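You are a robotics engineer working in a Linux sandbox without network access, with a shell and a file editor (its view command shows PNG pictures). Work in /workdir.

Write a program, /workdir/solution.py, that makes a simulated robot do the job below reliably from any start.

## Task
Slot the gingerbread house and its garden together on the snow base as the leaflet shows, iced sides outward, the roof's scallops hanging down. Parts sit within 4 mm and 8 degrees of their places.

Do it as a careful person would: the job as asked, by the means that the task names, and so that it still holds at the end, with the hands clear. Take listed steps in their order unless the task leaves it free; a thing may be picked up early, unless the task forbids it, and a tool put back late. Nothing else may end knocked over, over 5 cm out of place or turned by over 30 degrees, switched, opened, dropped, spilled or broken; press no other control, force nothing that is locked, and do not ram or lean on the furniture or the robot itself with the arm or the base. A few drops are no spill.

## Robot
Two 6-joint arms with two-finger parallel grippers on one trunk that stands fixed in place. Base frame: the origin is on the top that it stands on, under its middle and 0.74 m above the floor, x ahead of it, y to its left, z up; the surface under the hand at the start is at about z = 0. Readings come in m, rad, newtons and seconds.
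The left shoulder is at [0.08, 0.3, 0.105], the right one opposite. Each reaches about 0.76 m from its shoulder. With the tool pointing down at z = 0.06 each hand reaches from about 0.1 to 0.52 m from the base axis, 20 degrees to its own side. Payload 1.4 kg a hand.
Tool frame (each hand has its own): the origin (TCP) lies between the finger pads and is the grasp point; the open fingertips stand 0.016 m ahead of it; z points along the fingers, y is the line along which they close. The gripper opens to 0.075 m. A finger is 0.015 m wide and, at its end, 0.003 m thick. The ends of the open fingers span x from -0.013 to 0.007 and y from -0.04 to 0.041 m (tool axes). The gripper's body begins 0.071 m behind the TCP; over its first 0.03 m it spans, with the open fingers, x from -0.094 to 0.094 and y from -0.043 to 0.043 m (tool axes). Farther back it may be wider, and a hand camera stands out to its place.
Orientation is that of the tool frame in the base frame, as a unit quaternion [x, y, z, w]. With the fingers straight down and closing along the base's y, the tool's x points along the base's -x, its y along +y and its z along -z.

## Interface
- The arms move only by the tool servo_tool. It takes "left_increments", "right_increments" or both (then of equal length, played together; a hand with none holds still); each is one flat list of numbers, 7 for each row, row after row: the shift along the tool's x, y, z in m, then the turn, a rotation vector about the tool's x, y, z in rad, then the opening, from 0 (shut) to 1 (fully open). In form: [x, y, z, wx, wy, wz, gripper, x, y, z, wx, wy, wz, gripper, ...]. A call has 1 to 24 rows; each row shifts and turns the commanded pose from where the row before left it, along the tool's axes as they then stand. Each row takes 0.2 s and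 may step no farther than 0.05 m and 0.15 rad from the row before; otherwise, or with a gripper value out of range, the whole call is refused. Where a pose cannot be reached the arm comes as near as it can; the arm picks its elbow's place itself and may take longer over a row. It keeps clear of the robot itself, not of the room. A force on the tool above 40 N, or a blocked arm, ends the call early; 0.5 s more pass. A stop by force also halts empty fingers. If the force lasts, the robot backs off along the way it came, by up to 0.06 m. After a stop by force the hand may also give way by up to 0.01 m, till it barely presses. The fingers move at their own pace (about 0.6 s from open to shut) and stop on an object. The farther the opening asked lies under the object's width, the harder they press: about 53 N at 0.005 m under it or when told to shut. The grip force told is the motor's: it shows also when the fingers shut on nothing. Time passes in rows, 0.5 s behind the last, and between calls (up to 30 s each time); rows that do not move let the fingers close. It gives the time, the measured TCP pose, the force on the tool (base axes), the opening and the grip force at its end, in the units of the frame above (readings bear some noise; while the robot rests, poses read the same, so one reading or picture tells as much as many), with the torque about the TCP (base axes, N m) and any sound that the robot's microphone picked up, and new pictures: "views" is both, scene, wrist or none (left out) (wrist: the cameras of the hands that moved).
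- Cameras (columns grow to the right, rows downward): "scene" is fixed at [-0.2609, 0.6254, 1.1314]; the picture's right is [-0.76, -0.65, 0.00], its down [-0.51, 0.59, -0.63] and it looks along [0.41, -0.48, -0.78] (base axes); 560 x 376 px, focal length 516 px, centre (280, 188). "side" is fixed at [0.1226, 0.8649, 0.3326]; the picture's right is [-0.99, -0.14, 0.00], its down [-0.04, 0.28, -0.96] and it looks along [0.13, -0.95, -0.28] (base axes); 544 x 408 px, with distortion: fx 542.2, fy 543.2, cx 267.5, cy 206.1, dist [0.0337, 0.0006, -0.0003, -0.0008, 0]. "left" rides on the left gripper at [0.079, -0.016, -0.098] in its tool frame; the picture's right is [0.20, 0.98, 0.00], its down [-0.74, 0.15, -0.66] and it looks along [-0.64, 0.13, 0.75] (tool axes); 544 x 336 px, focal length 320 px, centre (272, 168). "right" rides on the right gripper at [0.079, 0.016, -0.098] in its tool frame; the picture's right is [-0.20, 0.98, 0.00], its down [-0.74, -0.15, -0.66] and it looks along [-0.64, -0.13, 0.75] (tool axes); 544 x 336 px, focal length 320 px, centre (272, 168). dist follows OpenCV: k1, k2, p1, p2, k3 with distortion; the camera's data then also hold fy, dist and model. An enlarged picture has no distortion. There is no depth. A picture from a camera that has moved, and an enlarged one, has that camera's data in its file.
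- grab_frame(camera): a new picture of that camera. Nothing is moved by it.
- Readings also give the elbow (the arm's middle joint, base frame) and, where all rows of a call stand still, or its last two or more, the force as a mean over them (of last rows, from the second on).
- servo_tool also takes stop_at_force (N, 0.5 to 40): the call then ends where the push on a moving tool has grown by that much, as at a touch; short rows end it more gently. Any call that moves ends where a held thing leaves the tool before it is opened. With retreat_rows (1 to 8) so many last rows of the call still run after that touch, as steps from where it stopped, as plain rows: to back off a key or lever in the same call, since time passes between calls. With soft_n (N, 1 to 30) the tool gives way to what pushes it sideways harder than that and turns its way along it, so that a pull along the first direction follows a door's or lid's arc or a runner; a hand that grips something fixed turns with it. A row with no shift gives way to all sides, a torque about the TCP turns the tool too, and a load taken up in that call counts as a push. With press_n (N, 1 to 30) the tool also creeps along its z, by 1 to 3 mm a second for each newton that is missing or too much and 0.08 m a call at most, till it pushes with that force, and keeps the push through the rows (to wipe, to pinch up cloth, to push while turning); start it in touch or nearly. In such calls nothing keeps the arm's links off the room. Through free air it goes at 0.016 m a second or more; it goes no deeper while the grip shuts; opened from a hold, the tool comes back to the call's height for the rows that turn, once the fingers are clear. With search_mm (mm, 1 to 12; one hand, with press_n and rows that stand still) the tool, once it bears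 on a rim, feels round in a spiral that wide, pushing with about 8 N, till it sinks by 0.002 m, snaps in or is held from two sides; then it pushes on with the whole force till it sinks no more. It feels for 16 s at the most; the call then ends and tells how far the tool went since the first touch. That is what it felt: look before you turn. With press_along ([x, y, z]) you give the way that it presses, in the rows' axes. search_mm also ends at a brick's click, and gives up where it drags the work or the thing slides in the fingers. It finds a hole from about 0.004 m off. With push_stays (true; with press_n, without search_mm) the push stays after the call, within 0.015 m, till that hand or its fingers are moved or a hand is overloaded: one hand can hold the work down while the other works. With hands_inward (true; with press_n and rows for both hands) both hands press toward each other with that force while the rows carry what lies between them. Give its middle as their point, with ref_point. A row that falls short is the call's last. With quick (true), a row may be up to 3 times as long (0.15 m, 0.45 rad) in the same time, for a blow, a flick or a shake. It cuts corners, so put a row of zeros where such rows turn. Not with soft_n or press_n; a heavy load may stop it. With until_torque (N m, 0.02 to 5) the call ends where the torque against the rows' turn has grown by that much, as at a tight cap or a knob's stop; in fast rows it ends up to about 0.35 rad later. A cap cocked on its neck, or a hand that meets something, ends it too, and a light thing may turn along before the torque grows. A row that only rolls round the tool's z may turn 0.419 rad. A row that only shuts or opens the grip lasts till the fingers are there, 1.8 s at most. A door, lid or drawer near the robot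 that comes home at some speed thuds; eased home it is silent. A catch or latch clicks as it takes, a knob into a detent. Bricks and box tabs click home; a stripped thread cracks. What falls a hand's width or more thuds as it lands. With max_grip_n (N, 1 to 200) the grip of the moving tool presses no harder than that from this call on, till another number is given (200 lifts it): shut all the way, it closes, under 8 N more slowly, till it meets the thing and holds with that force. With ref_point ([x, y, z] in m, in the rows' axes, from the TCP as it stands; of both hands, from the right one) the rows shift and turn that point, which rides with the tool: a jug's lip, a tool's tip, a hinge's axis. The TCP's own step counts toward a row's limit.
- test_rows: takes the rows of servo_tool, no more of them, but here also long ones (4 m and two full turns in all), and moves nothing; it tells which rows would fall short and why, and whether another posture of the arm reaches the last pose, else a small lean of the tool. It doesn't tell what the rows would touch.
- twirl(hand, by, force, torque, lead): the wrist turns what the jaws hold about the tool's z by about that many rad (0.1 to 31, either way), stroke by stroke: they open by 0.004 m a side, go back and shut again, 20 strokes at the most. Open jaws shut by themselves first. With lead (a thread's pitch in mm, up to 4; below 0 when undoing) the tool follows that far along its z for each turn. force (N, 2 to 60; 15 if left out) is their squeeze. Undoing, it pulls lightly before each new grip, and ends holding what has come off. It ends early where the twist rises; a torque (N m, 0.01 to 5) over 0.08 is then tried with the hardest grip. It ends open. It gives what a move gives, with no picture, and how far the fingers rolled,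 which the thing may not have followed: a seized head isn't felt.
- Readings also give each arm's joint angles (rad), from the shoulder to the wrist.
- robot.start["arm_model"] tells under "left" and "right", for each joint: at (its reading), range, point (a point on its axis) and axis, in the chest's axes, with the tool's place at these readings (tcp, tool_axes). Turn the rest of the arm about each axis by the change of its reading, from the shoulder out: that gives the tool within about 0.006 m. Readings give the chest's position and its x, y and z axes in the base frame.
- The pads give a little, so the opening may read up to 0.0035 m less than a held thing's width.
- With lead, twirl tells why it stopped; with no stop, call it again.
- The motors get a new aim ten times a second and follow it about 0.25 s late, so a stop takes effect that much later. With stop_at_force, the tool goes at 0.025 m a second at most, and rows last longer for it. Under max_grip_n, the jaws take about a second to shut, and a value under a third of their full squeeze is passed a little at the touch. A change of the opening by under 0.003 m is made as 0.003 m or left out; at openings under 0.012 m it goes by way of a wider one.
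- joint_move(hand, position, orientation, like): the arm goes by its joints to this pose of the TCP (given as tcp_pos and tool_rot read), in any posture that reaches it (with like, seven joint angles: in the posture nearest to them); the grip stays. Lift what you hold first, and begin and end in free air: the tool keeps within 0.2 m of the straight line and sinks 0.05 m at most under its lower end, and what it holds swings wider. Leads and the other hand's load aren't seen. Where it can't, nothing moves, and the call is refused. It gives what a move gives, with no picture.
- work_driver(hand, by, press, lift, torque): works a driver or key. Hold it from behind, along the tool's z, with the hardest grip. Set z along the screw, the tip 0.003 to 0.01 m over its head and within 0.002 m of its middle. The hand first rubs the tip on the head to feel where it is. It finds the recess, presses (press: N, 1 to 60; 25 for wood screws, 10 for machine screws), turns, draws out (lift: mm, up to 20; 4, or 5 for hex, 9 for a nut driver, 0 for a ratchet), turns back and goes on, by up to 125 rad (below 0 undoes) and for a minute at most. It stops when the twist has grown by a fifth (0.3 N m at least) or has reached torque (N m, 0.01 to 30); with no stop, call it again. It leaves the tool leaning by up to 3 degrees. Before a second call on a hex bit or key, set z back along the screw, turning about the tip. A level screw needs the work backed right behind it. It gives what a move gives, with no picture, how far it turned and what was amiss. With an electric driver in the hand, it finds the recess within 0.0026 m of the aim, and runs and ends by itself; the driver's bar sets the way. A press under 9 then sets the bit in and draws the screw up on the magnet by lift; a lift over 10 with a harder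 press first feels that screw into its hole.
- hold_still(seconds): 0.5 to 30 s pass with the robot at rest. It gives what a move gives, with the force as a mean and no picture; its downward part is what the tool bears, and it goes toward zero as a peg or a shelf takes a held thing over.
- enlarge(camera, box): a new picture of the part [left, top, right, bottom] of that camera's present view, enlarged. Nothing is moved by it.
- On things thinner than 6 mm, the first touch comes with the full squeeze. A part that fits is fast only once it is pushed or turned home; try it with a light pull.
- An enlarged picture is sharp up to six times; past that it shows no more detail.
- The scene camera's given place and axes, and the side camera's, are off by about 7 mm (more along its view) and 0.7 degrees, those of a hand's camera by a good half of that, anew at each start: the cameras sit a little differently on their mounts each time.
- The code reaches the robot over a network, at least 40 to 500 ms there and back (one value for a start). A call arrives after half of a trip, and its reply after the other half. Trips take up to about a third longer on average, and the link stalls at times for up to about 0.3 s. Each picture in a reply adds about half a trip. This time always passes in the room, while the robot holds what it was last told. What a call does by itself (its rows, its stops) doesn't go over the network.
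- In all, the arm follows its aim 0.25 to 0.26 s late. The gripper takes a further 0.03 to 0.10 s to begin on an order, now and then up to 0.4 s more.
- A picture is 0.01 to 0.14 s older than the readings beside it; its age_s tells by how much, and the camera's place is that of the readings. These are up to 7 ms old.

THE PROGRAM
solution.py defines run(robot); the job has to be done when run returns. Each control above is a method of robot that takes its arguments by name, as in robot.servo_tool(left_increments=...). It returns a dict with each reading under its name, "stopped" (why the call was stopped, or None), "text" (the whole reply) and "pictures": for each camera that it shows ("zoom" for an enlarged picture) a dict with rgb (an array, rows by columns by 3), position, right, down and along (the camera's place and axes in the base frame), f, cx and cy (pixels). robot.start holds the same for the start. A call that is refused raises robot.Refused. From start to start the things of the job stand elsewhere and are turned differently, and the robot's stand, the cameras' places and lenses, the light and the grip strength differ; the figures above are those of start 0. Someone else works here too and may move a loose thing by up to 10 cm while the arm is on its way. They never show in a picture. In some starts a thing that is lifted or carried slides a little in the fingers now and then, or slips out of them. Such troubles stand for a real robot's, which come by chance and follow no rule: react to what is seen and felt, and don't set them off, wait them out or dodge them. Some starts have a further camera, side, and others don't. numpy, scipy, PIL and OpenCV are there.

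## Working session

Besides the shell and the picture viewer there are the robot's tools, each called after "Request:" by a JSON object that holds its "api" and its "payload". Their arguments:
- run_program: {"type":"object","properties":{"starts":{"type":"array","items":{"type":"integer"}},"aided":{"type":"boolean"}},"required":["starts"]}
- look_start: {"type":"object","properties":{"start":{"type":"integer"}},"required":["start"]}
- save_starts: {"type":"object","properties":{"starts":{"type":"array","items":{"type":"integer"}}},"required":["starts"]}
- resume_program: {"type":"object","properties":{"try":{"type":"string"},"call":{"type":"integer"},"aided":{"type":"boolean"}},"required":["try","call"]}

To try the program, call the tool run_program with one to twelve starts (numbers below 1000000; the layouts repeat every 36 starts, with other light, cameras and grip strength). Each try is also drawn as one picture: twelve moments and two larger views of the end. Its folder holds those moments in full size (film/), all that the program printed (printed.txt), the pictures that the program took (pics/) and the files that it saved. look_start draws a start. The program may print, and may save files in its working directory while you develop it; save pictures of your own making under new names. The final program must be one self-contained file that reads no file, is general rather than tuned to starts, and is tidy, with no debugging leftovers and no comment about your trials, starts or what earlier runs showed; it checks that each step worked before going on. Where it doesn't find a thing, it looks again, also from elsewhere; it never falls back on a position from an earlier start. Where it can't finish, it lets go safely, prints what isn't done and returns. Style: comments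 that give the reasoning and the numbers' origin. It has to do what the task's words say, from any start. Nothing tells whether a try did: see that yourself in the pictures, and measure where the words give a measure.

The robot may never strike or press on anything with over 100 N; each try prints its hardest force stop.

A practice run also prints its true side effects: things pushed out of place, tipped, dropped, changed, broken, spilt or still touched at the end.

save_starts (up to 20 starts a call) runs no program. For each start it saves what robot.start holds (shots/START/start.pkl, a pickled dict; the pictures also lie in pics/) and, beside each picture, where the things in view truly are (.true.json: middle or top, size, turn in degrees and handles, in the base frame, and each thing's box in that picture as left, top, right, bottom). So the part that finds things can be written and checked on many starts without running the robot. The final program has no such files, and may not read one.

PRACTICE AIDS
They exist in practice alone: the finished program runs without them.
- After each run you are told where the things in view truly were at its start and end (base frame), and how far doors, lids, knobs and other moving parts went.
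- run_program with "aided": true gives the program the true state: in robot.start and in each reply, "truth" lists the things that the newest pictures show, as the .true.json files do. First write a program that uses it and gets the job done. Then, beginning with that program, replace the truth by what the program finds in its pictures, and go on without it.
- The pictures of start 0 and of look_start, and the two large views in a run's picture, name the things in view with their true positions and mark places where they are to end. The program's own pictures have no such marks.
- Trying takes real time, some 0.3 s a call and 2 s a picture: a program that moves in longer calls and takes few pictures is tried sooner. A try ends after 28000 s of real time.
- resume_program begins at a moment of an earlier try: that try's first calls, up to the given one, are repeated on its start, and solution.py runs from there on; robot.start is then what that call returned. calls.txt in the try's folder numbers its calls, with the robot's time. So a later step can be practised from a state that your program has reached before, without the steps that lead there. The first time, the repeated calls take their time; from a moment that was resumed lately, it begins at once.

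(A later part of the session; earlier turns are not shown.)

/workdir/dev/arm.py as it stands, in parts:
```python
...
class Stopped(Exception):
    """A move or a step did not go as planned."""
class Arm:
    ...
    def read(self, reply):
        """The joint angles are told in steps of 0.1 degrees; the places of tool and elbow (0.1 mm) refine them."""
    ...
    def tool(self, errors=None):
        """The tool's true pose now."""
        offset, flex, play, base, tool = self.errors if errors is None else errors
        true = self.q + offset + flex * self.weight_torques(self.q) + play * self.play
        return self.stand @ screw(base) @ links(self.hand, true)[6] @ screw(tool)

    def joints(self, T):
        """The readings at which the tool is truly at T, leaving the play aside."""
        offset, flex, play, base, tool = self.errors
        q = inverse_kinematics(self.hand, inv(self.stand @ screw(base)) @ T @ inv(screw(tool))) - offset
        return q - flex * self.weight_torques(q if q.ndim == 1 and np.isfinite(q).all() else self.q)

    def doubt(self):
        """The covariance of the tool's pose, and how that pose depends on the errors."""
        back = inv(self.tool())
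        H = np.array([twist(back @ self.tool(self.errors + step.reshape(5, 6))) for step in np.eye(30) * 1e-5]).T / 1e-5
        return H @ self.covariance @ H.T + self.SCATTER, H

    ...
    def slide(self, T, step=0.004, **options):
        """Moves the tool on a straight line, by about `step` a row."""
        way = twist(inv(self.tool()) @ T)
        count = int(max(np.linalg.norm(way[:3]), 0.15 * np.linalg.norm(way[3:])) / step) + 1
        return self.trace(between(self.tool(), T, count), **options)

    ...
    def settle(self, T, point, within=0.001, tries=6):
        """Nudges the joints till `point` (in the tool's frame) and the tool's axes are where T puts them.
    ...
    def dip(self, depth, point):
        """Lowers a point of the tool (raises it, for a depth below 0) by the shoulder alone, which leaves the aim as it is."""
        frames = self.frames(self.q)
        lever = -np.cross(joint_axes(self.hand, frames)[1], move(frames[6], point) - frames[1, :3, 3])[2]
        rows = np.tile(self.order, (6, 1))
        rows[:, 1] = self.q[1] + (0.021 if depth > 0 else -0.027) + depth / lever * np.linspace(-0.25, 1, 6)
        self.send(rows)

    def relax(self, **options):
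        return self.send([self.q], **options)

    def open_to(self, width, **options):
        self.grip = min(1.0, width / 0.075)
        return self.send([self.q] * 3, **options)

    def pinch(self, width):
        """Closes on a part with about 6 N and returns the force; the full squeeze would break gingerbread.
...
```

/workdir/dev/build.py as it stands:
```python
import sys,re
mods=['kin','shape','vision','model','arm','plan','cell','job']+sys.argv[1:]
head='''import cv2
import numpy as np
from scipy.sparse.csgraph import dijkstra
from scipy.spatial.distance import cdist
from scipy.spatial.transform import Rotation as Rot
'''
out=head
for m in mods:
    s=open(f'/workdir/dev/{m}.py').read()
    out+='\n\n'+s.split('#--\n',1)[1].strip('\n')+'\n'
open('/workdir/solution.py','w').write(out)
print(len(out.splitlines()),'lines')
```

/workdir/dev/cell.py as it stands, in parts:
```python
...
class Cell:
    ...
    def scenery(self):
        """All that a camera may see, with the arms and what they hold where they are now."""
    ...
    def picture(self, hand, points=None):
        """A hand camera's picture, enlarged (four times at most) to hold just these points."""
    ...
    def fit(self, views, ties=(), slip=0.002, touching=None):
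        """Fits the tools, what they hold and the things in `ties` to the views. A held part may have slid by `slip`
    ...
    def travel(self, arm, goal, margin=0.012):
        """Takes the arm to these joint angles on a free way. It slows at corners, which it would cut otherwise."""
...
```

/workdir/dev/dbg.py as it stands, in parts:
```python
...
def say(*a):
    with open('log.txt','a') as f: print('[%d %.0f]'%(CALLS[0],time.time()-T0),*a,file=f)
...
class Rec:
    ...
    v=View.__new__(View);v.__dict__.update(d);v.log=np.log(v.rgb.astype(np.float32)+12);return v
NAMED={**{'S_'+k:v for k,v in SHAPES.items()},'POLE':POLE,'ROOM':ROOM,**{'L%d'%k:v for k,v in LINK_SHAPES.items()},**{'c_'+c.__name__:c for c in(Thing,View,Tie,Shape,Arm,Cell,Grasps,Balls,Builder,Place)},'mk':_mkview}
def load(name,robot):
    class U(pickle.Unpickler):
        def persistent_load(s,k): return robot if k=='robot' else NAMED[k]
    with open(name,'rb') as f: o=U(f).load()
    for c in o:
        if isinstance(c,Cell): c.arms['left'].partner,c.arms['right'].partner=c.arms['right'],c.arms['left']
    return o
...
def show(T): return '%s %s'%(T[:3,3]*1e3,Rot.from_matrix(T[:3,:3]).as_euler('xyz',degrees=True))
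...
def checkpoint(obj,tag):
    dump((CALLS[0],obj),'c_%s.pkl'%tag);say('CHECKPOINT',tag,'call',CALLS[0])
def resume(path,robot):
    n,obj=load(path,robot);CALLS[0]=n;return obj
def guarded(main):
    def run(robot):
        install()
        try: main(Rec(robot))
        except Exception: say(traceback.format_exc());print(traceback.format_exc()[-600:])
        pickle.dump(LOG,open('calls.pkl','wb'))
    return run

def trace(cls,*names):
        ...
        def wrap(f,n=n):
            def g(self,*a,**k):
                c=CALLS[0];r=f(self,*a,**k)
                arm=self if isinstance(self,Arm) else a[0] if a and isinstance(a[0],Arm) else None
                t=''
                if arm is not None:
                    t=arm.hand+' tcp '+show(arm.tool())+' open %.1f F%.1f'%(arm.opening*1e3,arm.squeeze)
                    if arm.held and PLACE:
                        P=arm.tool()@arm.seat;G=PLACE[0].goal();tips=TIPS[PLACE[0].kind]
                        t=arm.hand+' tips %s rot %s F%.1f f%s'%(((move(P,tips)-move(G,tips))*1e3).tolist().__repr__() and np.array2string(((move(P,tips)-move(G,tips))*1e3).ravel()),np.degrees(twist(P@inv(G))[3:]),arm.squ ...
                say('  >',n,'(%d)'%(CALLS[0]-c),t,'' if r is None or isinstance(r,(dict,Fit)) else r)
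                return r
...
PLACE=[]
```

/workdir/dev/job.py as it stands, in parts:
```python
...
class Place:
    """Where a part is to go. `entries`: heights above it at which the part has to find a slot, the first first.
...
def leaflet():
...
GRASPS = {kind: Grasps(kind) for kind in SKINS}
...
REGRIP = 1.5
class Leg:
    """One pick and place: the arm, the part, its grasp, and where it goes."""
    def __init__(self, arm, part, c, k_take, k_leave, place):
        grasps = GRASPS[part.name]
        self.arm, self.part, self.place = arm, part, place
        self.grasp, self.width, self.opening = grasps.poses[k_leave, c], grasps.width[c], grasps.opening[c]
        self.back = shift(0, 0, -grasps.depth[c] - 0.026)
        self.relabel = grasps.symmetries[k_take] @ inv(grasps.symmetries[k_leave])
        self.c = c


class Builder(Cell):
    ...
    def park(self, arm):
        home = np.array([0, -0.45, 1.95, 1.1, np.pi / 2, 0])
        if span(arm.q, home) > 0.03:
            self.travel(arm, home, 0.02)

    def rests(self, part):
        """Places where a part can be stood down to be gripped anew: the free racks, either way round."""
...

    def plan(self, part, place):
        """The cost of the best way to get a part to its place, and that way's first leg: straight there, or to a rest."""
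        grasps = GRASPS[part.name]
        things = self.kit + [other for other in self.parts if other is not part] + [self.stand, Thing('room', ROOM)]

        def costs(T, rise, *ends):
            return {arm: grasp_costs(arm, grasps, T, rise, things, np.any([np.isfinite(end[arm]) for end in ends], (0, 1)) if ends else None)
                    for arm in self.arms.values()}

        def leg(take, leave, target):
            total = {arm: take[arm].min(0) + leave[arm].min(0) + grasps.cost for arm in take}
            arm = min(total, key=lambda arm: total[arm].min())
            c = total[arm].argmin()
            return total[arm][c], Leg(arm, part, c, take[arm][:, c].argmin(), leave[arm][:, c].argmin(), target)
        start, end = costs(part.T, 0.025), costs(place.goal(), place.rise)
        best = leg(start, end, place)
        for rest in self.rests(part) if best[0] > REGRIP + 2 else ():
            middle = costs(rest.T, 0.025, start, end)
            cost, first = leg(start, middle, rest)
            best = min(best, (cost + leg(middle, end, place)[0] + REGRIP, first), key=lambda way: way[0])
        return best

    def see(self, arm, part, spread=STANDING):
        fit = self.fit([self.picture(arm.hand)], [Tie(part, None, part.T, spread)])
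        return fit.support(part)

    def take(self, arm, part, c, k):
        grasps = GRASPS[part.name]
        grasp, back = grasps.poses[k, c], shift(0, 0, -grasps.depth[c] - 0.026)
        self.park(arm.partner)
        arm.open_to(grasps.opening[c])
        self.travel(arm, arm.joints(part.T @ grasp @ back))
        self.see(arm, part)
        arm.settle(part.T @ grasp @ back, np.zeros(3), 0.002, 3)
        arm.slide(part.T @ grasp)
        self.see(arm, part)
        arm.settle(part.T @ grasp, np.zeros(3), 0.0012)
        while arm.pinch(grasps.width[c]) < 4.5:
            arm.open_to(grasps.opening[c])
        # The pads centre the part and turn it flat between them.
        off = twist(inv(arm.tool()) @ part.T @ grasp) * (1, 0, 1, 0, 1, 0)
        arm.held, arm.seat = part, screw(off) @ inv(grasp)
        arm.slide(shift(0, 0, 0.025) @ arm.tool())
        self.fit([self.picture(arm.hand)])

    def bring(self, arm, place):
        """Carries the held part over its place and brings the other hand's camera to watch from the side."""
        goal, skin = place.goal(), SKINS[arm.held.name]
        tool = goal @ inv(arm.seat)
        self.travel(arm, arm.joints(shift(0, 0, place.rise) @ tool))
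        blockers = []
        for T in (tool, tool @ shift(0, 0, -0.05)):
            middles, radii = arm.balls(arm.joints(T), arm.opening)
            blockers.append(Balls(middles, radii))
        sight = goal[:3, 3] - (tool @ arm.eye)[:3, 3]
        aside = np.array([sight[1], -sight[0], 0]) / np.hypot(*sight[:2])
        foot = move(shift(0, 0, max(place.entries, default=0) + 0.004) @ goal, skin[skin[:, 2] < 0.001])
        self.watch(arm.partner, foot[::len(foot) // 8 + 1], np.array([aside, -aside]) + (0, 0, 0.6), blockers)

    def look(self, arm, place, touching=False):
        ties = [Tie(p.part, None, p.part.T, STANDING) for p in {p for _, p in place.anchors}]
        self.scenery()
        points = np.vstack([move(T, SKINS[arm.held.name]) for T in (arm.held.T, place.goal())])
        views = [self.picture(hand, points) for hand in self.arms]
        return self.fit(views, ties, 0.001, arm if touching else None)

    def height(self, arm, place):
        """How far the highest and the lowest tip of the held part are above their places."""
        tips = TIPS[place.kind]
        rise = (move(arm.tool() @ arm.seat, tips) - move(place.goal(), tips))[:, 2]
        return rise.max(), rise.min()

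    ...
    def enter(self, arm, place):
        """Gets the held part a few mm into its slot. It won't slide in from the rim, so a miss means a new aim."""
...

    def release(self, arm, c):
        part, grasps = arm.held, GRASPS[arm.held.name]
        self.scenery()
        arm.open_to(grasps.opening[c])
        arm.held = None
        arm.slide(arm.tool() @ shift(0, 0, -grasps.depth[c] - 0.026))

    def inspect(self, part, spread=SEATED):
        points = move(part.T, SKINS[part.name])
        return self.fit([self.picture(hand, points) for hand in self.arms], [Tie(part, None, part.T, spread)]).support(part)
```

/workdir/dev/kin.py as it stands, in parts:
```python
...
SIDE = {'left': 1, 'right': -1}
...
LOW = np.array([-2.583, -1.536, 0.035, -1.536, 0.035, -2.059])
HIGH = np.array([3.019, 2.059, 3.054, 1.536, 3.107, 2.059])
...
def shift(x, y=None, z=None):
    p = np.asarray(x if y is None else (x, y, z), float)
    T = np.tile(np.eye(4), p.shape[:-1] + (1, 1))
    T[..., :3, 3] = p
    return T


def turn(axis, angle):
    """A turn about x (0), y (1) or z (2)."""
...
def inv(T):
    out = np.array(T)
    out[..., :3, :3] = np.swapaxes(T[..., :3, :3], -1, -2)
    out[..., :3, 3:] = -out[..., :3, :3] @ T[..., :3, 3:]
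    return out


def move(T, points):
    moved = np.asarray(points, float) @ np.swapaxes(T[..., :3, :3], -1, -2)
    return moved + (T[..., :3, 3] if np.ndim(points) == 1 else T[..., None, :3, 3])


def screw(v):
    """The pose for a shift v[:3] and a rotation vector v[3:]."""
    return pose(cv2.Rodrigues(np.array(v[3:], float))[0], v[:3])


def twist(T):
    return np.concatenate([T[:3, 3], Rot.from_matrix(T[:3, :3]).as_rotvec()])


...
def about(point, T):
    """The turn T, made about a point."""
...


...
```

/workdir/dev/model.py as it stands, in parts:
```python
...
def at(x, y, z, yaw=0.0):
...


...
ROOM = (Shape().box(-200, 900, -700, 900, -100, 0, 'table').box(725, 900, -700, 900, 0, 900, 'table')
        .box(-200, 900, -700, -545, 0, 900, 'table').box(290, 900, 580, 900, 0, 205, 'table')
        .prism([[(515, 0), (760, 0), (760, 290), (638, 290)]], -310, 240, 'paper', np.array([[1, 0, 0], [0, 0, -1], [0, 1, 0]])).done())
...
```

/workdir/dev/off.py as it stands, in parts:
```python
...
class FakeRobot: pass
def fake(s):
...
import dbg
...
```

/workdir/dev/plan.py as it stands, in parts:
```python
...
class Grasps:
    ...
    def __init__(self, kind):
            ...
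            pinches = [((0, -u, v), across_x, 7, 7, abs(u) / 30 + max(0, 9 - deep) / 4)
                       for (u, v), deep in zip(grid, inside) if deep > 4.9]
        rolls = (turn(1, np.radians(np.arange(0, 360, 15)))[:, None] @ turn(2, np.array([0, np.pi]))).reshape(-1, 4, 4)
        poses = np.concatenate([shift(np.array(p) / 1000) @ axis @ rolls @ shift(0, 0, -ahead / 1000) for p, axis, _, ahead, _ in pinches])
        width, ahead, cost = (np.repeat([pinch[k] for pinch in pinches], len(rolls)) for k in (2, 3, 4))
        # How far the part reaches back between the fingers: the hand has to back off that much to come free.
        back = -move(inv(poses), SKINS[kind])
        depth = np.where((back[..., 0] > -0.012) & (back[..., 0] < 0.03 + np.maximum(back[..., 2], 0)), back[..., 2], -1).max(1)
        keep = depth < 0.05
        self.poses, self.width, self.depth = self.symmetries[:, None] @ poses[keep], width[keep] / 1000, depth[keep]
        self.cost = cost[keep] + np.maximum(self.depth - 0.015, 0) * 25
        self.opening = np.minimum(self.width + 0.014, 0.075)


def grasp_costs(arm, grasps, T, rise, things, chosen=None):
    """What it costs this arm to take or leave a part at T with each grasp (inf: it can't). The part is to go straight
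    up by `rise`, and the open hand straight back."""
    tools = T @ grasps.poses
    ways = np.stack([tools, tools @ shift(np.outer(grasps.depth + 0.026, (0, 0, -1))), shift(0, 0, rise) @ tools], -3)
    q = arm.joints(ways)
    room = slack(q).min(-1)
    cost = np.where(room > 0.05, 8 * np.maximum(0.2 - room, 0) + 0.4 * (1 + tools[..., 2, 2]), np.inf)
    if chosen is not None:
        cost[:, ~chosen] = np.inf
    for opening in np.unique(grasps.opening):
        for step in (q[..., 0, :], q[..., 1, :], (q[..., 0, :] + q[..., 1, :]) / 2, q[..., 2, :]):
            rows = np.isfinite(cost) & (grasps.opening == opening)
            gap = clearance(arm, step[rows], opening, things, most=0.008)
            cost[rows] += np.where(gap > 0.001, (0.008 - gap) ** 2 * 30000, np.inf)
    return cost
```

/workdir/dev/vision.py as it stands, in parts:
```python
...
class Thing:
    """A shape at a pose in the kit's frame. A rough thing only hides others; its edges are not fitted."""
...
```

```bash
cd /workdir/dev; cat > /tmp/t2.py <<'E'
import sys;sys.path.insert(0,'/workdir/dev')
from off import *
c=fake(int(sys.argv[1]))
places=leaflet()
for i in (0,1): c.parts[i].T=places[i].T;places[i].part=c.parts[i]
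part=c.parts[5];pl=places[2];g=GRASPS['window']
things=c.kit+[o for o in c.parts if o is not part]+[c.stand,Thing('room',ROOM)]
for arm in c.arms.values():
    e=grasp_costs(arm,g,pl.T,pl.rise,things)[0]+g.cost
    print(arm.hand,np.isfinite(e).sum())
    for k in np.argsort(e)[:6]:
        T=pl.T@g.poses[0,k];print('  %.2f'%e[k],g.poses[0,k][:3,3]*1e3,T[:3,2].round(2).tolist(),T[:3,0].round(2).tolist(),np.degrees(arm.joints(T)).round(),np.degrees(arm.joints(shift(0,0,pl.rise)@T)).round(),g.depth[k]*1e3)
    s=grasp_costs(arm,g,part.T,.025,things)[0]
    for r in c.rests(part):
        m=grasp_costs(arm,g,r.T,.025,things)[0]
        print('     ',show(r.T),'in %.1f out %.1f'%((s+m+g.cost).min(),(m+e).min()))
E
python3 /tmp/t2.py 4
```

```text
left 302
  0.12 [ -0.   -4.9 100.9] [-0.0, -0.71, -0.71] [0.0, 0.71, -0.71] [ 25.  28.  73.  55.  50. -57.] [ 25.  33.  49.  75.  50. -57.] 10.32411613907043
  0.12 [-0.  -4.9 94.9] [-0.0, -0.71, -0.71] [0.0, 0.71, -0.71] [ 25.  28.  75.  54.  50. -57.] [ 25.  32.  52.  73.  50. -57.] 14.566756826189714
  0.20 [-0.  -6.1 87.5] [-0.0, -0.87, -0.5] [0.0, 0.5, -0.87] [ 20.  24.  90.  35.  35. -54.] [ 20.  23.  75.  51.  35. -54.] 13.610571585149861
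  0.20 [-0.  -6.1 99.5] [-0.0, -0.87, -0.5] [0.0, 0.5, -0.87] [ 20.  23.  88.  37.  35. -54.] [ 20.  23.  71.  54.  35. -54.] 7.080127018922189
  0.20 [-0.  -6.1 93.5] [-0.0, -0.87, -0.5] [0.0, 0.5, -0.87] [ 20.  23.  89.  36.  35. -54.] [ 20.  23.  73.  53.  35. -54.] 10.501138800242067
  0.21 [-0.  -4.9 88.9] [-0.0, -0.71, -0.71] [0.0, 0.71, -0.71] [ 25.  28.  76.  53.  50. -57.] [ 25.  31.  54.  71.  50. -57.] 18.809397513308998
      [240. 250.  12.] [0. 0. 0.] in inf out 3.6
      [240. 250.  12.] [  0.   0. 180.] in inf out 1.9
      [310. 250.  12.] [0. 0. 0.] in inf out 3.4
      [310. 250.  12.] [  0.   0. 180.] in inf out 1.5
      [ 475. -200.   12.] [0. 0. 0.] in inf out inf
      [ 475. -200.   12.] [  0.   0. 180.] in inf out inf
right 116
  0.20 [ 0.   6.1 99.5] [0.0, 0.87, -0.5] [0.0, -0.5, -0.87] [ 28.  27.  84.  30.  39. -44.] [ 28.  28.  66.  47.  39. -44.] 7.0801270189222025
  0.20 [ 0.   6.1 93.5] [0.0, 0.87, -0.5] [0.0, -0.5, -0.87] [ 28.  27.  85.  29.  39. -44.] [ 28.  27.  68.  45.  39. -44.] 10.501138800242067
  0.20 [ 0.   6.1 87.5] [0.0, 0.87, -0.5] [0.0, -0.5, -0.87] [ 28.  28.  86.  27.  39. -44.] [ 28.  27.  70.  44.  39. -44.] 13.610571585149868
  0.32 [ 0.   4.9 82.9] [0.0, 0.71, -0.71] [-0.0, -0.71, -0.71] [ 32.  34.  68.  49.  53. -49.] [ 32.  39.  44.  69.  53. -49.] 23.052038200428274
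  0.34 [ 0.  10.9 88.9] [0.0, 0.71, -0.71] [-0.0, -0.71, -0.71] [ 31.  34.  68.  50.  52. -50.] [ 31.  39.  43.  71.  52. -50.] 14.5667568261897
  0.40 [ 0.  12.1 93.5] [0.0, 0.87, -0.5] [0.0, -0.5, -0.87] [ 27.  27.  85.  29.  39. -45.] [ 27.  27.  69.  46.  39. -45.] 5.414419162443236
      [240. 250.  12.] [0. 0. 0.] in 2.1 out inf
      [240. 250.  12.] [  0.   0. 180.] in inf out 0.4
      [310. 250.  12.] [0. 0. 0.] in 2.1 out inf
      [310. 250.  12.] [  0.   0. 180.] in inf out 0.4
      [ 475. -200.   12.] [0. 0. 0.] in 1.6 out inf
      [ 475. -200.   12.] [  0.   0. 180.] in inf out 2.1
```

```bash
cd /workdir/dev; python3 - <<'E'
s=open('job.py').read()
a=s.index('    def plan(self');b=s.index('    def see(self')
s=s[:a]+'''    def plan(self, part, place, rests):
        """The cost of the best way to get a part to its place by way of any rests, and that way's first leg."""
        grasps, arms = GRASPS[part.name], list(self.arms.values())
        things = self.kit + [other for other in self.parts if other is not part] + [self.stand, Thing('room', ROOM)]
        stops = [Place('start', part.name, part.T, [11]), place, *rests]
        costs = np.array([[grasp_costs(arm, grasps, stop.goal(), stop.rise, things) for arm in arms] for stop in stops])
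        legs = costs.min(2)[:, None] + costs.min(2) + grasps.cost + REGRIP
        total, following = dijkstra(legs.min((2, 3)), indices=1, return_predecessors=True)
        if np.isinf(total[0]):
            return np.inf, None
        stop = following[0]
        a, c = np.unravel_index(legs[0, stop].argmin(), legs.shape[2:])
        return total[0], Leg(arms[a], part, c, costs[0, a, :, c].argmin(), costs[stop, a, :, c].argmin(), stops[stop])

    def next_leg(self, place):
        """A regrip is thought about only if the straight way costs more than the regrip alone would."""
        parts = [part for part in self.parts if part.name == place.kind and all(part is not other.part for other in self.places)]
        ways = [self.plan(part, place, []) for part in parts]
        if min(cost for cost, leg in ways) > 2 * REGRIP + 1:
            ways = [self.plan(part, place, self.rests(part)) for part in parts]
        leg = min(ways, key=lambda way: way[0])[1]
        if leg is None:
            raise Stopped('no grasp reaches both the part and its place')
        return leg

'''+s[b:]
a=s.index('    def take(self');b=s.index('    def bring(self')
s=s[:a]+'''    def take(self, leg):
        arm, part, grasp = leg.arm, leg.part, leg.grasp
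        part.T = part.T @ leg.relabel
        self.park(arm.partner)
        arm.open_to(leg.opening)
        self.travel(arm, arm.joints(part.T @ grasp @ leg.back))
        self.see(arm, part)
        arm.settle(part.T @ grasp @ leg.back, np.zeros(3), 0.002, 3)
        arm.slide(part.T @ grasp)
        self.see(arm, part)
        arm.settle(part.T @ grasp, np.zeros(3), 0.0012)
        while arm.pinch(leg.width) < 4.5:
            arm.open_to(leg.opening)
        # The pads centre the part and turn it flat between them.
        off = twist(inv(arm.tool()) @ part.T @ grasp) * (1, 0, 1, 0, 1, 0)
        arm.held, arm.seat = part, screw(off) @ inv(grasp)
        arm.slide(shift(0, 0, 0.025) @ arm.tool())
        self.fit([self.picture(arm.hand)])

'''+s[b:]
s=s.replace('''np.array([aside, -aside]) + (0, 0, 0.6), blockers)
''','''np.array([aside, -aside]) + (0, 0, 0.6), blockers)
        arm.partner.relax()
''')
s=s.replace('''    def release(self, arm, c):
        part, grasps = arm.held, GRASPS[arm.held.name]
        self.scenery()
        arm.open_to(grasps.opening[c])
        arm.held = None
        arm.slide(arm.tool() @ shift(0, 0, -grasps.depth[c] - 0.026))
''','''    def release(self, leg):
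        arm = leg.arm
        self.scenery()
        arm.open_to(leg.opening)
        arm.held = None
        arm.slide(arm.tool() @ leg.back)
''')
open('job.py','w').write(s)
s=open('dbg.py').read()
s=s.replace("Builder,Place)}","Builder,Place,Leg)}").replace("a[0] if a and isinstance(a[0],Arm) else None","a[0] if a and isinstance(a[0],Arm) else a[0].arm if a and isinstance(a[0],Leg) else None")
open('dbg.py','w').write(s)
E
cat > x.py <<'E'
from dbg import *
#--
def main(robot):
    trace(Builder,'take','bring','hover','aim','look','release','inspect');trace(Arm,'dip','pinch')
    b=resume('/workdir/runs/031_start4/c_a.pkl',robot)
    for a in b.arms.values(): a.run_up=np.array([0,0,0,12,24,17])/1000;a.order=a.q
    b.places=leaflet();n=0
    for goal in b.places[:3]:
      while goal.part is None:
        leg=b.next_leg(goal);pl,arm,part=leg.place,leg.arm,leg.part;PLACE[:]=[pl];n+=1
        say('LEG',n,goal.name,'->',pl.name,show(pl.T),arm.hand,leg.c,show(leg.grasp))
        b.take(leg);b.bring(arm,pl);pl.part=part
        checkpoint((b,leg),'%d_over'%n)
        if len(pl.entries)==2: 
            b.look(arm,pl);break
        b.enter(arm,pl)
        arm.dip(b.height(arm,pl)[0]+.002,arm.seat[:3,3]);b.look(arm,pl,True)
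        b.release(leg);b.inspect(part)
        checkpoint((b,),'%d_done'%n)
run=guarded(main)
E
python3 build.py dbg x
```

```text
1633 lines
```

Request:
{"api": "resume_program", "payload": {"try": "031_start4", "call": 30}}

```text
start 4: the program ran to its end; ended at 203 s after 97 calls; force stops 0; side effects: none; picture: runs/037_start4/film.png
truly, at the start (base frame, m): gingerbread side wall middle [0.24, 0.25, 0.047], turned -90.0 degrees; gingerbread side wall middle [0.31, 0.25, 0.047], turned -90.0 degrees; gingerbread door gable middle [0.4, -0.2, 0.071], turned -90.0 degrees; gingerbread window gable middle [0.475, -0.2, 0.071], turned -90.0 degrees; gingerbread roof panel middle [0.39, 0.25, 0.045], turned -90.0 degrees; gingerbread roof panel middle [0.465, 0.25, 0.045], turned -90.0 degrees; gingerbread ridge strip middle [0.3, 0.392, 0.026], turned -90.0 degrees; gingerbread chimney middle [0.276, -0.197, 0.027], turned 73.0 degrees; gumdrop middle [0.372, -0.219, 0.02], turned -154.0 degrees; peppermint stick middle [0.385, -0.345, 0.042], turned -90.0 degrees; gingerbread fence middle [0.24, -0.155, 0.03], turned -90.0 degrees; gumdrop middle [0.291, -0.29, 0.02], turned -116.0 degrees; peppermint stick middle [0.455, -0.345, 0.042], turned -90.0 degrees; gingerbread fence middle [0.24, -0.245, 0.03], turned -90.0 degrees; gingerbread fir tree middle [0.32, -0.155, 0.05], turned -90.0 degrees; gingerbread man middle [0.32, -0.24, 0.047], turned -90.0 degrees
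truly, at the end (base frame, m): gingerbread side wall middle [0.395, -0.02, 0.052], turned 0.0 degrees; gingerbread side wall middle [0.396, 0.07, 0.052], turned -180.0 degrees; gingerbread door gable middle [0.4, -0.2, 0.071], turned -90.0 degrees; gingerbread window gable middle [0.475, -0.2, 0.071], turned -90.0 degrees; gingerbread roof panel middle [0.39, 0.25, 0.045], turned -90.0 degrees; gingerbread roof panel middle [0.465, 0.25, 0.045], turned -90.0 degrees; gingerbread ridge strip middle [0.3, 0.392, 0.026], turned -90.0 degrees; gingerbread chimney middle [0.276, -0.197, 0.027], turned 73.0 degrees; gumdrop middle [0.372, -0.219, 0.02], turned -154.0 degrees; peppermint stick middle [0.385, -0.345, 0.042], turned -90.0 degrees; gingerbread fence middle [0.24, -0.155, 0.03], turned -90.0 degrees; gumdrop middle [0.291, -0.29, 0.02], turned -116.0 degrees; peppermint stick middle [0.455, -0.345, 0.042], turned -90.0 degrees; gingerbread fence middle [0.24, -0.245, 0.03], turned -90.0 degrees; gingerbread fir tree middle [0.32, -0.155, 0.05], turned -90.0 degrees; gingerbread man middle [0.32, -0.24, 0.047], turned -90.0 degrees
Traceback (most recent call last):
  File "solution.py", line 1592, in run
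    try: main(Rec(robot))
         ~~~~^^^^^^^^^^^^
  File "solution.py", line 1623, in main
    leg=b.next_leg(goal);pl,arm,part=leg.place,leg.arm,leg.part;PLACE[:]=[pl];n+=1
  File "solution.py", line 1432, in next_leg
    raise Stopped('no grasp reaches both the part and its place')
<run_path>.Stopped: no grasp reaches both the part and its place
```

```bash
cd /workdir; grep -v "^      \|\] fit" runs/037_start4/log.txt | cut -c1-200; grep "^      wall" runs/037_start4/log.txt | tail -3
```

```text
[30 53] LEG 1 left wall -> left wall [395.  70.  17.] [  0.   0. -90.] left 4194 [-0.  -1.8 66.8] [-180.   15.  -90.]
[38 68]   > pinch (1) left tcp [309.3 247.9  79.5] [-179.8   14.8  -89.8] open 6.8 F7.9 7.9
[40 73]   > take (10) left tips [ -17.4  111.    20.3 -157.6  251.    20.8] rot [ 0.1 -0.2 90.1] F8.2 f[ 0.2 -1.  -3.2] 
[45 99]   > bring (5) left tips [-2.7  1.8 21.1 -2.7  1.3 19.7] rot [ 0.4  0.6 -0.2] F7.9 f[-0.1  1.4  0.9] 
[45 99] CHECKPOINT 1_over call 45
[47 101]   > hover (2) left tips [-0.4  0.3 16.  -0.4 -0.1 15.6] rot [ 0.2  0.2 -0.1] F7.5 f[-0.5  0.4  0.1] 
[49 104]   > look (2) left tips [ 0.2  1.2 15.4  0.2  0.8 14.9] rot [ 0.4  0.2 -0.1] F7.5 f[-0.5  0.4  0.1] 
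[51 109]   > aim (2) left tips [ 0.7 -0.8 15.5  0.7 -0.9 15.1] rot [-0.   0.1 -0. ] F8.0 f[ 0.8 -0.5 -0.1] 
[53 112]   > look (2) left tips [ 1.  -0.5 15.3  1.  -0.4 15. ] rot [0.  0.1 0. ] F8.0 f[ 0.8 -0.5 -0.1] 
[53 112]   > aim (0) left tips [ 1.  -0.5 15.3  1.  -0.4 15. ] rot [0.  0.1 0. ] F8.0 f[ 0.8 -0.5 -0.1] 
[54 116]   > dip (1) left tips [-0.5  0.4  7.  -0.5  0.5  3.9] rot [0.8 1.3 0. ] F7.7 f[-1.   1.1 -0.4] 
[56 118]   > look (2) left tips [-0.5  0.3  7.  -0.5  0.   4. ] rot [ 0.6  1.2 -0.1] F7.7 f[-1.   1.1 -0.4] 
[57 123]   > dip (1) left tips [-1.2  0.5  2.5 -1.2  0.2 -2. ] rot [ 0.9  1.9 -0.2] F7.6 f[-2.9  2.   1.8] 
[59 126]   > look (2) left tips [-0.1  0.4  1.1 -0.1 -0.2 -0.9] rot [ 0.8  0.8 -0.2] F7.6 f[-2.9  2.   1.8] 
[61 132]   > release (2) left tcp [387.1  70.  108.7] [178.3  12.  179.9] open 20.9 F0.2 
[63 134]   > inspect (2)  (514, 0.7023346303501945)
[63 134] CHECKPOINT 1_done call 63
[63 135] LEG 2 right wall -> right wall [395. -20.  17.] [ 0.  0. 90.] left 4199 [ 0.   1.8 66.8] [180.  15.  90.]
[77 156]   > pinch (1) left tcp [240.5 251.5  77.5] [-179.8   15.1   90. ] open 6.8 F6.9 6.9
[79 160]   > take (16) left tips [-228.   201.2   17.7  -87.7  341.2   18.6] rot [  0.    0.6 -90.1] F6.9 f[ 0.3 -0.1 -2.3] 
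[84 183]   > bring (5) left tips [-1.7  1.5 22.8 -1.7  1.7 23.9] rot [ 0.   0.4 -0.1] F6.1 f[-3.4  5.1 -3.3] 
[84 183] CHECKPOINT 2_over call 84
[88 188]   > hover (4) left tips [-0.5  0.2 15.4 -0.5  0.3 16. ] rot [ 0.1  0.2 -0. ] F7.4 f[-3.1  3.2 -1.9] 
[90 189]   > look (2) left tips [ 0.3  0.3 17.1  0.3  0.5 16.4] rot [ 0.3 -0.3 -0.1] F7.4 f[-3.1  3.2 -1.9] 
[100 210]   > aim (10) left tips [ 1.7 -1.9 17.9  1.8 -1.7 16.7] rot [-0.2 -0.5 -0.1] F7.3 f[ 1.2 -2.1 -0.4] 
[102 212]   > look (2) left tips [ 1.8 -2.  18.   1.8 -1.7 16.8] rot [-0.2 -0.5 -0.1] F7.3 f[ 1.2 -2.1 -0.4] 
[103 214]   > aim (1) left tips [ 0.6 -1.2 17.7  0.6 -1.  17. ] rot [-0.1 -0.3 -0.1] F6.7 f[-1.1  0.2 -1.2] 
[104 216]   > dip (1) left tips [-0.4  0.3  7.3 -0.4  0.4  8.6] rot [ 0.8  0.5 -0.1] F7.0 f[ 0.1 -0.3  1.2] 
[106 218]   > look (2) left tips [-0.3  0.3  7.3 -0.3  0.4  8.6] rot [ 0.8  0.5 -0.1] F7.0 f[ 0.1 -0.3  1.2] 
[111 225]   > hover (5) left tips [-0.8  0.9 14.4 -0.8  0.7 15.1] rot [0.3 0.3 0.1] F6.7 f[-1.1  0.2  0.5] 
[113 227]   > look (2) left tips [-0.8  1.  14.4 -0.8  0.8 15. ] rot [0.4 0.2 0.1] F6.7 f[-1.1  0.2  0.5] 
[115 231]   > aim (2) left tips [ 0.4 -0.2 14.2  0.4 -0.3 14.3] rot [0.2 0.  0. ] F7.1 f[ 0.  -0.2 -0.7] 
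[117 233]   > look (2) left tips [ 0.4 -0.3 14.3  0.4 -0.3 14.3] rot [0.2 0.  0. ] F7.1 f[ 0.  -0.2 -0.7] 
[117 233]   > aim (0) left tips [ 0.4 -0.3 14.3  0.4 -0.3 14.3] rot [0.2 0.  0. ] F7.1 f[ 0.  -0.2 -0.7] 
[118 235]   > dip (1) left tips [-0.4  0.8  5.4 -0.4  0.7  7.1] rot [0.9 0.7 0. ] F7.0 f[-1.   0.3  1.1] 
[120 237]   > look (2) left tips [-0.4  0.7  5.3 -0.4  0.7  7.2] rot [0.9 0.7 0. ] F7.0 f[-1.   0.3  1.1] 
[121 242]   > dip (1) left tips [-0.8  1.  -1.1 -0.8  0.9  2. ] rot [1.3 1.2 0. ] F7.0 f[-1.4  2.4  1.4] 
[123 244]   > look (2) left tips [-0.8  0.5 -0.9 -0.7  0.7  1.9] rot [ 1.   1.1 -0.1] F7.0 f[-1.4  2.4  1.4] 
[125 251]   > release (2) left tcp [386.8 -21.3 112.3] [179.1  13.8 179.7] open 20.9 F0.1 
[127 253]   > inspect (2)  (563, 0.8117229129662522)
[127 253] CHECKPOINT 2_done call 127
[127 255] Traceback (most recent call last):
  File "solution.py", line 1592, in run
    try: main(Rec(robot))
  File "solution.py", line 1623, in main
    leg=b.next_leg(goal);pl,arm,part=leg.place,leg.arm,leg.part;PLACE[:]=[pl];n+=1
  File "solution.py", line 1432, in next_leg
    raise Stopped('no grasp reaches both the part and its place')
<run_path>.Stopped: no grasp reaches both the part and its place

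      wall 569 0.75 at [394.4 -19.5  23.4] [ 0.7 -0.9 89.9] sd [0.2 0.1 0.1 1.5 3.3 2. ] seat d[-0.  -0.   0.   1.   0.8  0.2]
      wall 578 0.79 at [394.4 -19.7  18.5] [ 1.  -1.  89.8] sd [0.2 0.1 0.1 1.5 2.8 2. ] seat d[ 0.1 -0.1 -0.1  5.  -2.2  0.9]
      wall 563 0.81 at [394.8 -19.5  17.1] [-0.  -0.1 89.9] sd [0.3 0.1 0.1 1.6 5.  1.9]
```

```bash
cd /workdir/dev; cat > /tmp/t2.py <<'E'
import sys;sys.path.insert(0,'/workdir/dev')
from off import *
c,=load('/workdir/runs/037_start4/c_2_done.pkl',FakeRobot())[1]
places=c.places
for a in c.arms.values(): print(a.hand,a.errors[0]*1e3,a.errors[3]*1e3)
part=c.parts[5];pl=places[2];g=GRASPS['window']
things=c.kit+[o for o in c.parts if o is not part]+[c.stand,Thing('room',ROOM)]
for arm in c.arms.values():
    e=grasp_costs(arm,g,pl.T,pl.rise,things)[0]+g.cost
    print(arm.hand,np.isfinite(e).sum())
    s=grasp_costs(arm,g,part.T,.025,things)[0]
    print('start',np.isfinite(s).sum())
    for k in np.argsort(s+g.cost)[:8]:
        T=part.T@g.poses[0,k];print('  %.2f'%(s+g.cost)[k],g.poses[0,k][:3,3]*1e3,T[:3,2].round(2).tolist(),T[:3,0].round(2).tolist(),np.degrees(arm.joints(T)).round(),np.degrees(arm.joints(T@shift(0,0,-g.depth[k]-.026))).round(),round(g.depth[k]*1e3))
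    for r in c.rests(part):
        m=grasp_costs(arm,g,r.T,.025,things)[0]
        print('     ',show(r.T),'in %.1f out %.1f'%((s+m+g.cost).min(),(m+e).min()),np.isfinite(m).sum())
# pure IK at own rack
arm=c.arms['right']
for yaw in (0,180):
  for tilt in (-45,-30,-15,0,15,30,45):
    for roll in (0,180):
        T=at(475,-200,12,yaw)@shift(0,0,.09)@turn(2,np.pi/2)@turn(1,np.radians(180+tilt))@turn(2,np.radians(roll))
        if yaw==0: print(tilt,roll,T[:3,2].round(2).tolist(),np.degrees(arm.joints(T)).round(),np.degrees(arm.joints(T@shift(0,0,-.04))).round())
print(np.degrees(LOW),np.degrees(HIGH))
E
python3 /tmp/t2.py 4
```

```text
left [ -8.8  -1.3   8.7  17.2 -39.4  48.6] [  7.8   9.1  -4.2   4.5 -19.8   2.2]
right [  3.    3.6  10.2 -70.9   1.2  43.7] [-11.7   4.1   1.8  -3.8 -15.   -5.3]
left 320
start 0
  inf [ 0. 60. -1.] [0.0, 0.0, 1.0] [0.0, 1.0, 0.0] [  51.   nan   nan   nan   93. -143.] [  51.   nan   nan   nan   93. -143.] -1
  inf [ 0. 60. -1.] [0.0, 0.0, 1.0] [-0.0, -1.0, 0.0] [45. nan nan nan 94. 42.] [46. nan nan nan 94. 42.] -1
  inf [-0.  58.2 -0.8] [0.0, 0.26, 0.97] [0.0, 0.97, -0.26] [  53.   nan   nan   nan  102. -147.] [  54.   nan   nan   nan  102. -147.] 9
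  inf [-0.  58.2 -0.8] [0.0, 0.26, 0.97] [-0.0, -0.97, 0.26] [ 49.  nan  nan  nan 104.  38.] [ 49.  nan  nan  nan 104.  37.] 2
  inf [-0.  56.5 -0.1] [0.0, 0.5, 0.87] [0.0, 0.87, -0.5] [  55.   nan   nan   nan  110. -152.] [  57.   nan   nan   nan  109. -153.] 38
  inf [-0.  56.5 -0.1] [0.0, 0.5, 0.87] [-0.0, -0.87, 0.5] [ 51.  nan  nan  nan 112.  32.] [ 52.  nan  nan  nan 112.  31.] 4
  inf [-0.  55.1  1.1] [0.0, 0.71, 0.71] [-0.0, -0.71, 0.71] [ 54.  nan  nan  nan 119.  24.] [ 55.  nan  nan  nan 118.  23.] 11
  inf [-0.  53.9  2.5] [0.0, 0.87, 0.5] [-0.0, -0.5, 0.87] [ 55.  nan  nan  nan 123.  15.] [ 57.  nan  nan  nan 121.  14.] 25
      [240. 250.  12.] [0. 0. 0.] in inf out 3.0 567
      [240. 250.  12.] [  0.   0. 180.] in inf out 1.6 563
      [310. 250.  12.] [0. 0. 0.] in inf out 2.8 736
      [310. 250.  12.] [  0.   0. 180.] in inf out 1.1 745
      [ 475. -200.   12.] [0. 0. 0.] in inf out inf 0
      [ 475. -200.   12.] [  0.   0. 180.] in inf out inf 0
right 127
start 31
  2.44 [ -0.  -39.5  60.1] [0.0, 0.5, -0.87] [-0.0, 0.87, 0.5] [-8. 41. 72. 75. 60. 78.] [-10.  41.  63.  85.  61.  75.] 14
  2.47 [ -0.  -43.8  54.8] [0.0, 0.26, -0.97] [-0.0, 0.97, 0.26] [-4. 38. 71. 75. 75. 83.] [-5. 38. 63. 84. 75. 82.] 13
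  2.52 [ -0.  -43.8  60.8] [0.0, 0.26, -0.97] [-0.0, 0.97, 0.26] [-4. 38. 70. 76. 75. 83.] [-5. 38. 63. 84. 75. 82.] 9
  2.57 [ -0.  -43.8  48.8] [0.0, 0.26, -0.97] [-0.0, 0.97, 0.26] [-4. 38. 73. 74. 75. 83.] [-5. 38. 63. 84. 75. 82.] 19
  2.58 [ -0.  -49.8  48.8] [0.0, 0.26, -0.97] [-0.0, 0.97, 0.26] [-4. 39. 72. 74. 75. 83.] [-6. 38. 64. 83. 75. 81.] 15
  2.58 [ -0.  -49.8  54.8] [0.0, 0.26, -0.97] [-0.0, 0.97, 0.26] [-4. 38. 71. 75. 75. 83.] [-6. 38. 64. 83. 75. 81.] 9
  2.63 [ -0.  -45.5  60.1] [0.0, 0.5, -0.87] [-0.0, 0.87, 0.5] [-8. 41. 71. 76. 60. 77.] [-11.  42.  63.  85.  61.  75.] 11
  2.63 [ -0.  -45.5  66.1] [0.0, 0.5, -0.87] [-0.0, 0.87, 0.5] [-8. 41. 70. 77. 60. 77.] [-11.  42.  63.  85.  61.  75.] 5
      [240. 250.  12.] [0. 0. 0.] in inf out inf 187
      [240. 250.  12.] [  0.   0. 180.] in inf out 0.4 188
      [310. 250.  12.] [0. 0. 0.] in inf out inf 134
      [310. 250.  12.] [  0.   0. 180.] in inf out 0.4 134
      [ 475. -200.   12.] [0. 0. 0.] in 3.5 out inf 31
      [ 475. -200.   12.] [  0.   0. 180.] in inf out 5.7 31
-45 0 [0.0, 0.71, -0.71] [  2.  36.  67.  78.  44. -90.] [ -2.  38.  58.  90.  44. -95.]
-45 180 [0.0, 0.71, -0.71] [-6. 41. 72. 76. 45. 78.] [-10.  43.  64.  87.  46.  73.]
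-30 0 [0.0, 0.5, -0.87] [  7.  36.  63.  80.  59. -84.] [  5.  38.  52.  91.  59. -87.]
-30 180 [0.0, 0.5, -0.87] [-3. 38. 70. 78. 60. 84.] [-5. 39. 61. 87. 60. 81.]
-15 0 [0.0, 0.26, -0.97] [ 13.  39.  57.  84.  75. -79.] [ 12.  41.  44.  95.  75. -81.]
-15 180 [0.0, 0.26, -0.97] [ 2. 37. 65. 81. 75. 89.] [ 1. 38. 54. 91. 75. 88.]
0 0 [0.0, 0.0, -1.0] [ 19.  44.  49.  90.  89. -74.] [ 19.  50.  30. 104.  89. -74.]
0 180 [0.0, 0.0, -1.0] [ 8. 38. 59. 86. 90. 95.] [ 8. 41. 45. 97. 90. 95.]
15 0 [-0.0, -0.26, -0.97] [ 23.  52.  39.  98. 103. -69.] [ 25.  nan  nan  nan 103. -68.]
15 180 [-0.0, -0.26, -0.97] [ 13.  43.  51.  94. 104. 101.] [ 15.  49.  29. 109. 104. 102.]
30 0 [-0.0, -0.5, -0.87] [ 27.  66.  19. 113. 116. -62.] [ 29.  nan  nan  nan 115. -60.]
30 180 [-0.0, -0.5, -0.87] [ 19.  51.  38. 105. 118. 109.] [ 21.  nan  nan  nan 117. 111.]
45 0 [-0.0, -0.71, -0.71] [ 30.  nan  nan  nan 127. -54.] [ 33.  nan  nan  nan 126. -51.]
45 180 [-0.0, -0.71, -0.71] [ 23.  nan  nan  nan 130. 119.] [ 27.  nan  nan  nan 129. 122.]
[-148.  -88.    2.  -88.    2. -118.] [173. 118. 175.  88. 178. 118.]
```

```bash
cd /workdir/dev; python3 - <<'E'
s=open('arm.py').read()
s=s.replace('''    def doubt(self):''','''    def withdrawn(self, T, distance):
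        """The tool drawn straight back from T. Where the wrist would near its stop, the tool leans outward as it goes."""
        T = T @ shift(np.multiply.outer(distance, (0, 0, -1)))
        q = self.joints(T)
        lean = 0.75 * np.clip(np.nan_to_num(q[..., 3], nan=np.pi) - HIGH[3] + 0.2, 0, 0.4)
        azimuth = turn(2, -SIDE[self.hand] * q[..., 0])
        return about(T[..., :3, 3], azimuth @ turn(1, -lean) @ inv(azimuth)) @ T

    def doubt(self):''')
open('arm.py','w').write(s)
s=open('plan.py').read()
s=s.replace("tools @ shift(np.outer(grasps.depth + 0.026, (0, 0, -1)))","arm.withdrawn(tools, grasps.back)")
s=s.replace('''        self.poses, self.width, self.depth = self.symmetries[:, None] @ poses[keep], width[keep] / 1000, depth[keep]
        self.cost = cost[keep] + np.maximum(self.depth - 0.015, 0) * 25
''','''        self.poses, self.width, self.back = self.symmetries[:, None] @ poses[keep], width[keep] / 1000, depth[keep] + 0.026
        self.cost = cost[keep] + np.maximum(depth[keep] - 0.015, 0) * 25
''')
s=s.replace('''def grasp_costs(arm, grasps, T, rise, things, chosen=None):''','''def grasp_costs(arm, grasps, T, rise, things):''').replace('''    if chosen is not None:
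        cost[:, ~chosen] = np.inf
''','')
open('plan.py','w').write(s)
s=open('job.py').read()
s=s.replace("self.back = shift(0, 0, -grasps.depth[c] - 0.026)","self.back = grasps.back[c]")
s=s.replace("part.T @ grasp @ leg.back","arm.withdrawn(part.T @ grasp, leg.back)").replace("arm.tool() @ leg.back","arm.withdrawn(arm.tool(), leg.back)")
s=s.replace("part.T, [11])","part.T, [9])").replace("arm.slide(shift(0, 0, 0.025) @ arm.tool())","arm.slide(shift(0, 0, 0.023) @ arm.tool())")
open('job.py','w').write(s)
E
sed -i 's/arm.joints(T@shift(0,0,-g.depth\[k\]-.026))/arm.joints(arm.withdrawn(T,g.back[k]))/; s/g.depth\[k\]/g.back[k]/; s/\.025/.023/g; /^# pure IK/,$d' /tmp/t2.py; python3 /tmp/t2.py 4 | grep -v " inf \[" 
```

```text
left [ -8.8  -1.3   8.7  17.2 -39.4  48.6] [  7.8   9.1  -4.2   4.5 -19.8   2.2]
right [  3.    3.6  10.2 -70.9   1.2  43.7] [-11.7   4.1   1.8  -3.8 -15.   -5.3]
left 320
start 0
      [240. 250.  12.] [0. 0. 0.] in inf out 1.9 865
      [240. 250.  12.] [  0.   0. 180.] in inf out 1.5 864
      [310. 250.  12.] [0. 0. 0.] in inf out 1.7 942
      [310. 250.  12.] [  0.   0. 180.] in inf out 1.1 941
      [ 475. -200.   12.] [0. 0. 0.] in inf out inf 0
      [ 475. -200.   12.] [  0.   0. 180.] in inf out inf 0
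right 127
start 368
  0.61 [-0.  -3.5 60.1] [0.0, 0.5, -0.87] [-0.0, 0.87, 0.5] [-3. 39. 75. 72. 60. 84.] [-7. 33. 73. 75. 60. 79.] 63
  0.64 [-0.  -3.5 66.1] [0.0, 0.5, -0.87] [-0.0, 0.87, 0.5] [-3. 39. 74. 73. 60. 84.] [-7. 32. 73. 75. 60. 79.] 58
  0.67 [-0.  -3.5 54.1] [0.0, 0.5, -0.87] [-0.0, 0.87, 0.5] [-3. 39. 76. 70. 60. 84.] [-7. 33. 73. 75. 60. 79.] 66
  0.71 [-0.  -3.5 72.1] [0.0, 0.5, -0.87] [-0.0, 0.87, 0.5] [-3. 39. 73. 74. 60. 84.] [-7. 32. 73. 75. 60. 79.] 54
  0.73 [-0.  -9.5 60.1] [0.0, 0.5, -0.87] [-0.0, 0.87, 0.5] [-4. 39. 74. 72. 60. 83.] [-8. 33. 73. 75. 60. 78.] 57
  0.75 [-0.  -4.9 82.9] [0.0, 0.71, -0.71] [-0.0, 0.71, 0.71] [-7. 42. 73. 76. 45. 77.] [-11.  37.  73.  76.  46.  72.] 45
  0.78 [-0.  -9.5 66.1] [0.0, 0.5, -0.87] [-0.0, 0.87, 0.5] [-4. 39. 73. 73. 60. 83.] [-7. 33. 73. 75. 60. 79.] 52
  0.79 [-0.  -9.5 54.1] [0.0, 0.5, -0.87] [-0.0, 0.87, 0.5] [-4. 40. 75. 71. 60. 83.] [-8. 34. 73. 75. 60. 78.] 63
      [240. 250.  12.] [0. 0. 0.] in 1.3 out inf 187
      [240. 250.  12.] [  0.   0. 180.] in inf out 0.4 188
      [310. 250.  12.] [0. 0. 0.] in 1.8 out inf 138
      [310. 250.  12.] [  0.   0. 180.] in inf out 0.4 138
      [ 475. -200.   12.] [0. 0. 0.] in 0.7 out inf 368
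      [ 475. -200.   12.] [  0.   0. 180.] in 4.5 out 1.6 376
```

```bash
cd /workdir/dev; python3 - <<'E'
s=open('plan.py').read()
s=s.replace("keep = depth < 0.05\n","keep = (depth < 0.05) & (back[..., 2].max(1) < 0.075)\n")
open('plan.py','w').write(s)
E
cat > x.py <<'E'
from dbg import *
#--
def main(robot):
    trace(Builder,'take','bring','hover','aim','look','release','inspect');trace(Arm,'dip','pinch')
    b,=resume('/workdir/runs/037_start4/c_2_done.pkl',robot)
    n=2
    for goal in b.places[:3]:
      while goal.part is None:
        leg=b.next_leg(goal);pl,arm,part=leg.place,leg.arm,leg.part;PLACE[:]=[pl];n+=1
        say('LEG',n,goal.name,'->',pl.name,show(pl.T),arm.hand,leg.c,show(leg.grasp))
        b.take(leg);b.bring(arm,pl);pl.part=part
        checkpoint((b,leg),'%d_over'%n)
        if len(pl.entries)==2: 
            b.look(arm,pl)
            P=arm.held.T
            for k,u in enumerate((-.045,.045)):
                v=b.picture('left' if arm.hand=='right' else 'right',move(P,[(0,u-.01,0),(0,u+.01,.02)]));cv2.imwrite('slot%d.png'%k,v.rgb[:,:,::-1])
            break
        b.enter(arm,pl)
        arm.dip(b.height(arm,pl)[0]+.002,arm.seat[:3,3]);b.look(arm,pl,True)
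        b.release(leg);b.inspect(part)
        checkpoint((b,),'%d_done'%n)
run=guarded(main)
E
python3 build.py dbg x; cat > lg.sh <<'E'
#!/bin/bash
# usage: lg.sh run  -> condensed log
grep -v "^      \|\] fit" /workdir/runs/$1*/log.txt | cut -c1-${2:-170}
E
chmod +x lg.sh
```

```text
1642 lines
```

Request:
{"api": "resume_program", "payload": {"try": "037_start4", "call": 127}}

```text
start 4: the program ran to its end; ended at 349 s after 79 calls; force stops 0; side effects: gb gable1 is still touched; picture: runs/038_start4/film.png
truly, at the start (base frame, m): gingerbread side wall middle [0.24, 0.25, 0.047], turned -90.0 degrees; gingerbread side wall middle [0.31, 0.25, 0.047], turned -90.0 degrees; gingerbread door gable middle [0.4, -0.2, 0.071], turned -90.0 degrees; gingerbread window gable middle [0.475, -0.2, 0.071], turned -90.0 degrees; gingerbread roof panel middle [0.39, 0.25, 0.045], turned -90.0 degrees; gingerbread roof panel middle [0.465, 0.25, 0.045], turned -90.0 degrees; gingerbread ridge strip middle [0.3, 0.392, 0.026], turned -90.0 degrees; gingerbread chimney middle [0.276, -0.197, 0.027], turned 73.0 degrees; gumdrop middle [0.372, -0.219, 0.02], turned -154.0 degrees; peppermint stick middle [0.385, -0.345, 0.042], turned -90.0 degrees; gingerbread fence middle [0.24, -0.155, 0.03], turned -90.0 degrees; gumdrop middle [0.291, -0.29, 0.02], turned -116.0 degrees; peppermint stick middle [0.455, -0.345, 0.042], turned -90.0 degrees; gingerbread fence middle [0.24, -0.245, 0.03], turned -90.0 degrees; gingerbread fir tree middle [0.32, -0.155, 0.05], turned -90.0 degrees; gingerbread man middle [0.32, -0.24, 0.047], turned -90.0 degrees
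truly, at the end (base frame, m): gingerbread side wall middle [0.395, -0.02, 0.052], turned 0.0 degrees; gingerbread side wall middle [0.396, 0.07, 0.052], turned -180.0 degrees; gingerbread door gable middle [0.4, -0.2, 0.071], turned -90.0 degrees; gingerbread window gable middle [0.446, 0.028, 0.155], turned 90.0 degrees; gingerbread roof panel middle [0.39, 0.25, 0.045], turned -90.0 degrees; gingerbread roof panel middle [0.465, 0.25, 0.045], turned -90.0 degrees; gingerbread ridge strip middle [0.3, 0.392, 0.026], turned -90.0 degrees; gingerbread chimney middle [0.276, -0.197, 0.027], turned 73.0 degrees; gumdrop middle [0.372, -0.219, 0.02], turned -154.0 degrees; peppermint stick middle [0.385, -0.345, 0.042], turned -90.0 degrees; gingerbread fence middle [0.24, -0.155, 0.03], turned -90.0 degrees; gumdrop middle [0.291, -0.29, 0.02], turned -116.0 degrees; gingerbread fence middle [0.24, -0.245, 0.03], turned -90.0 degrees; gingerbread fir tree middle [0.32, -0.155, 0.05], turned -90.0 degrees; gingerbread man middle [0.32, -0.24, 0.047], turned -90.0 degrees; snow base middle [0.35, 0.025, 0.018], turned -90.0 degrees
```

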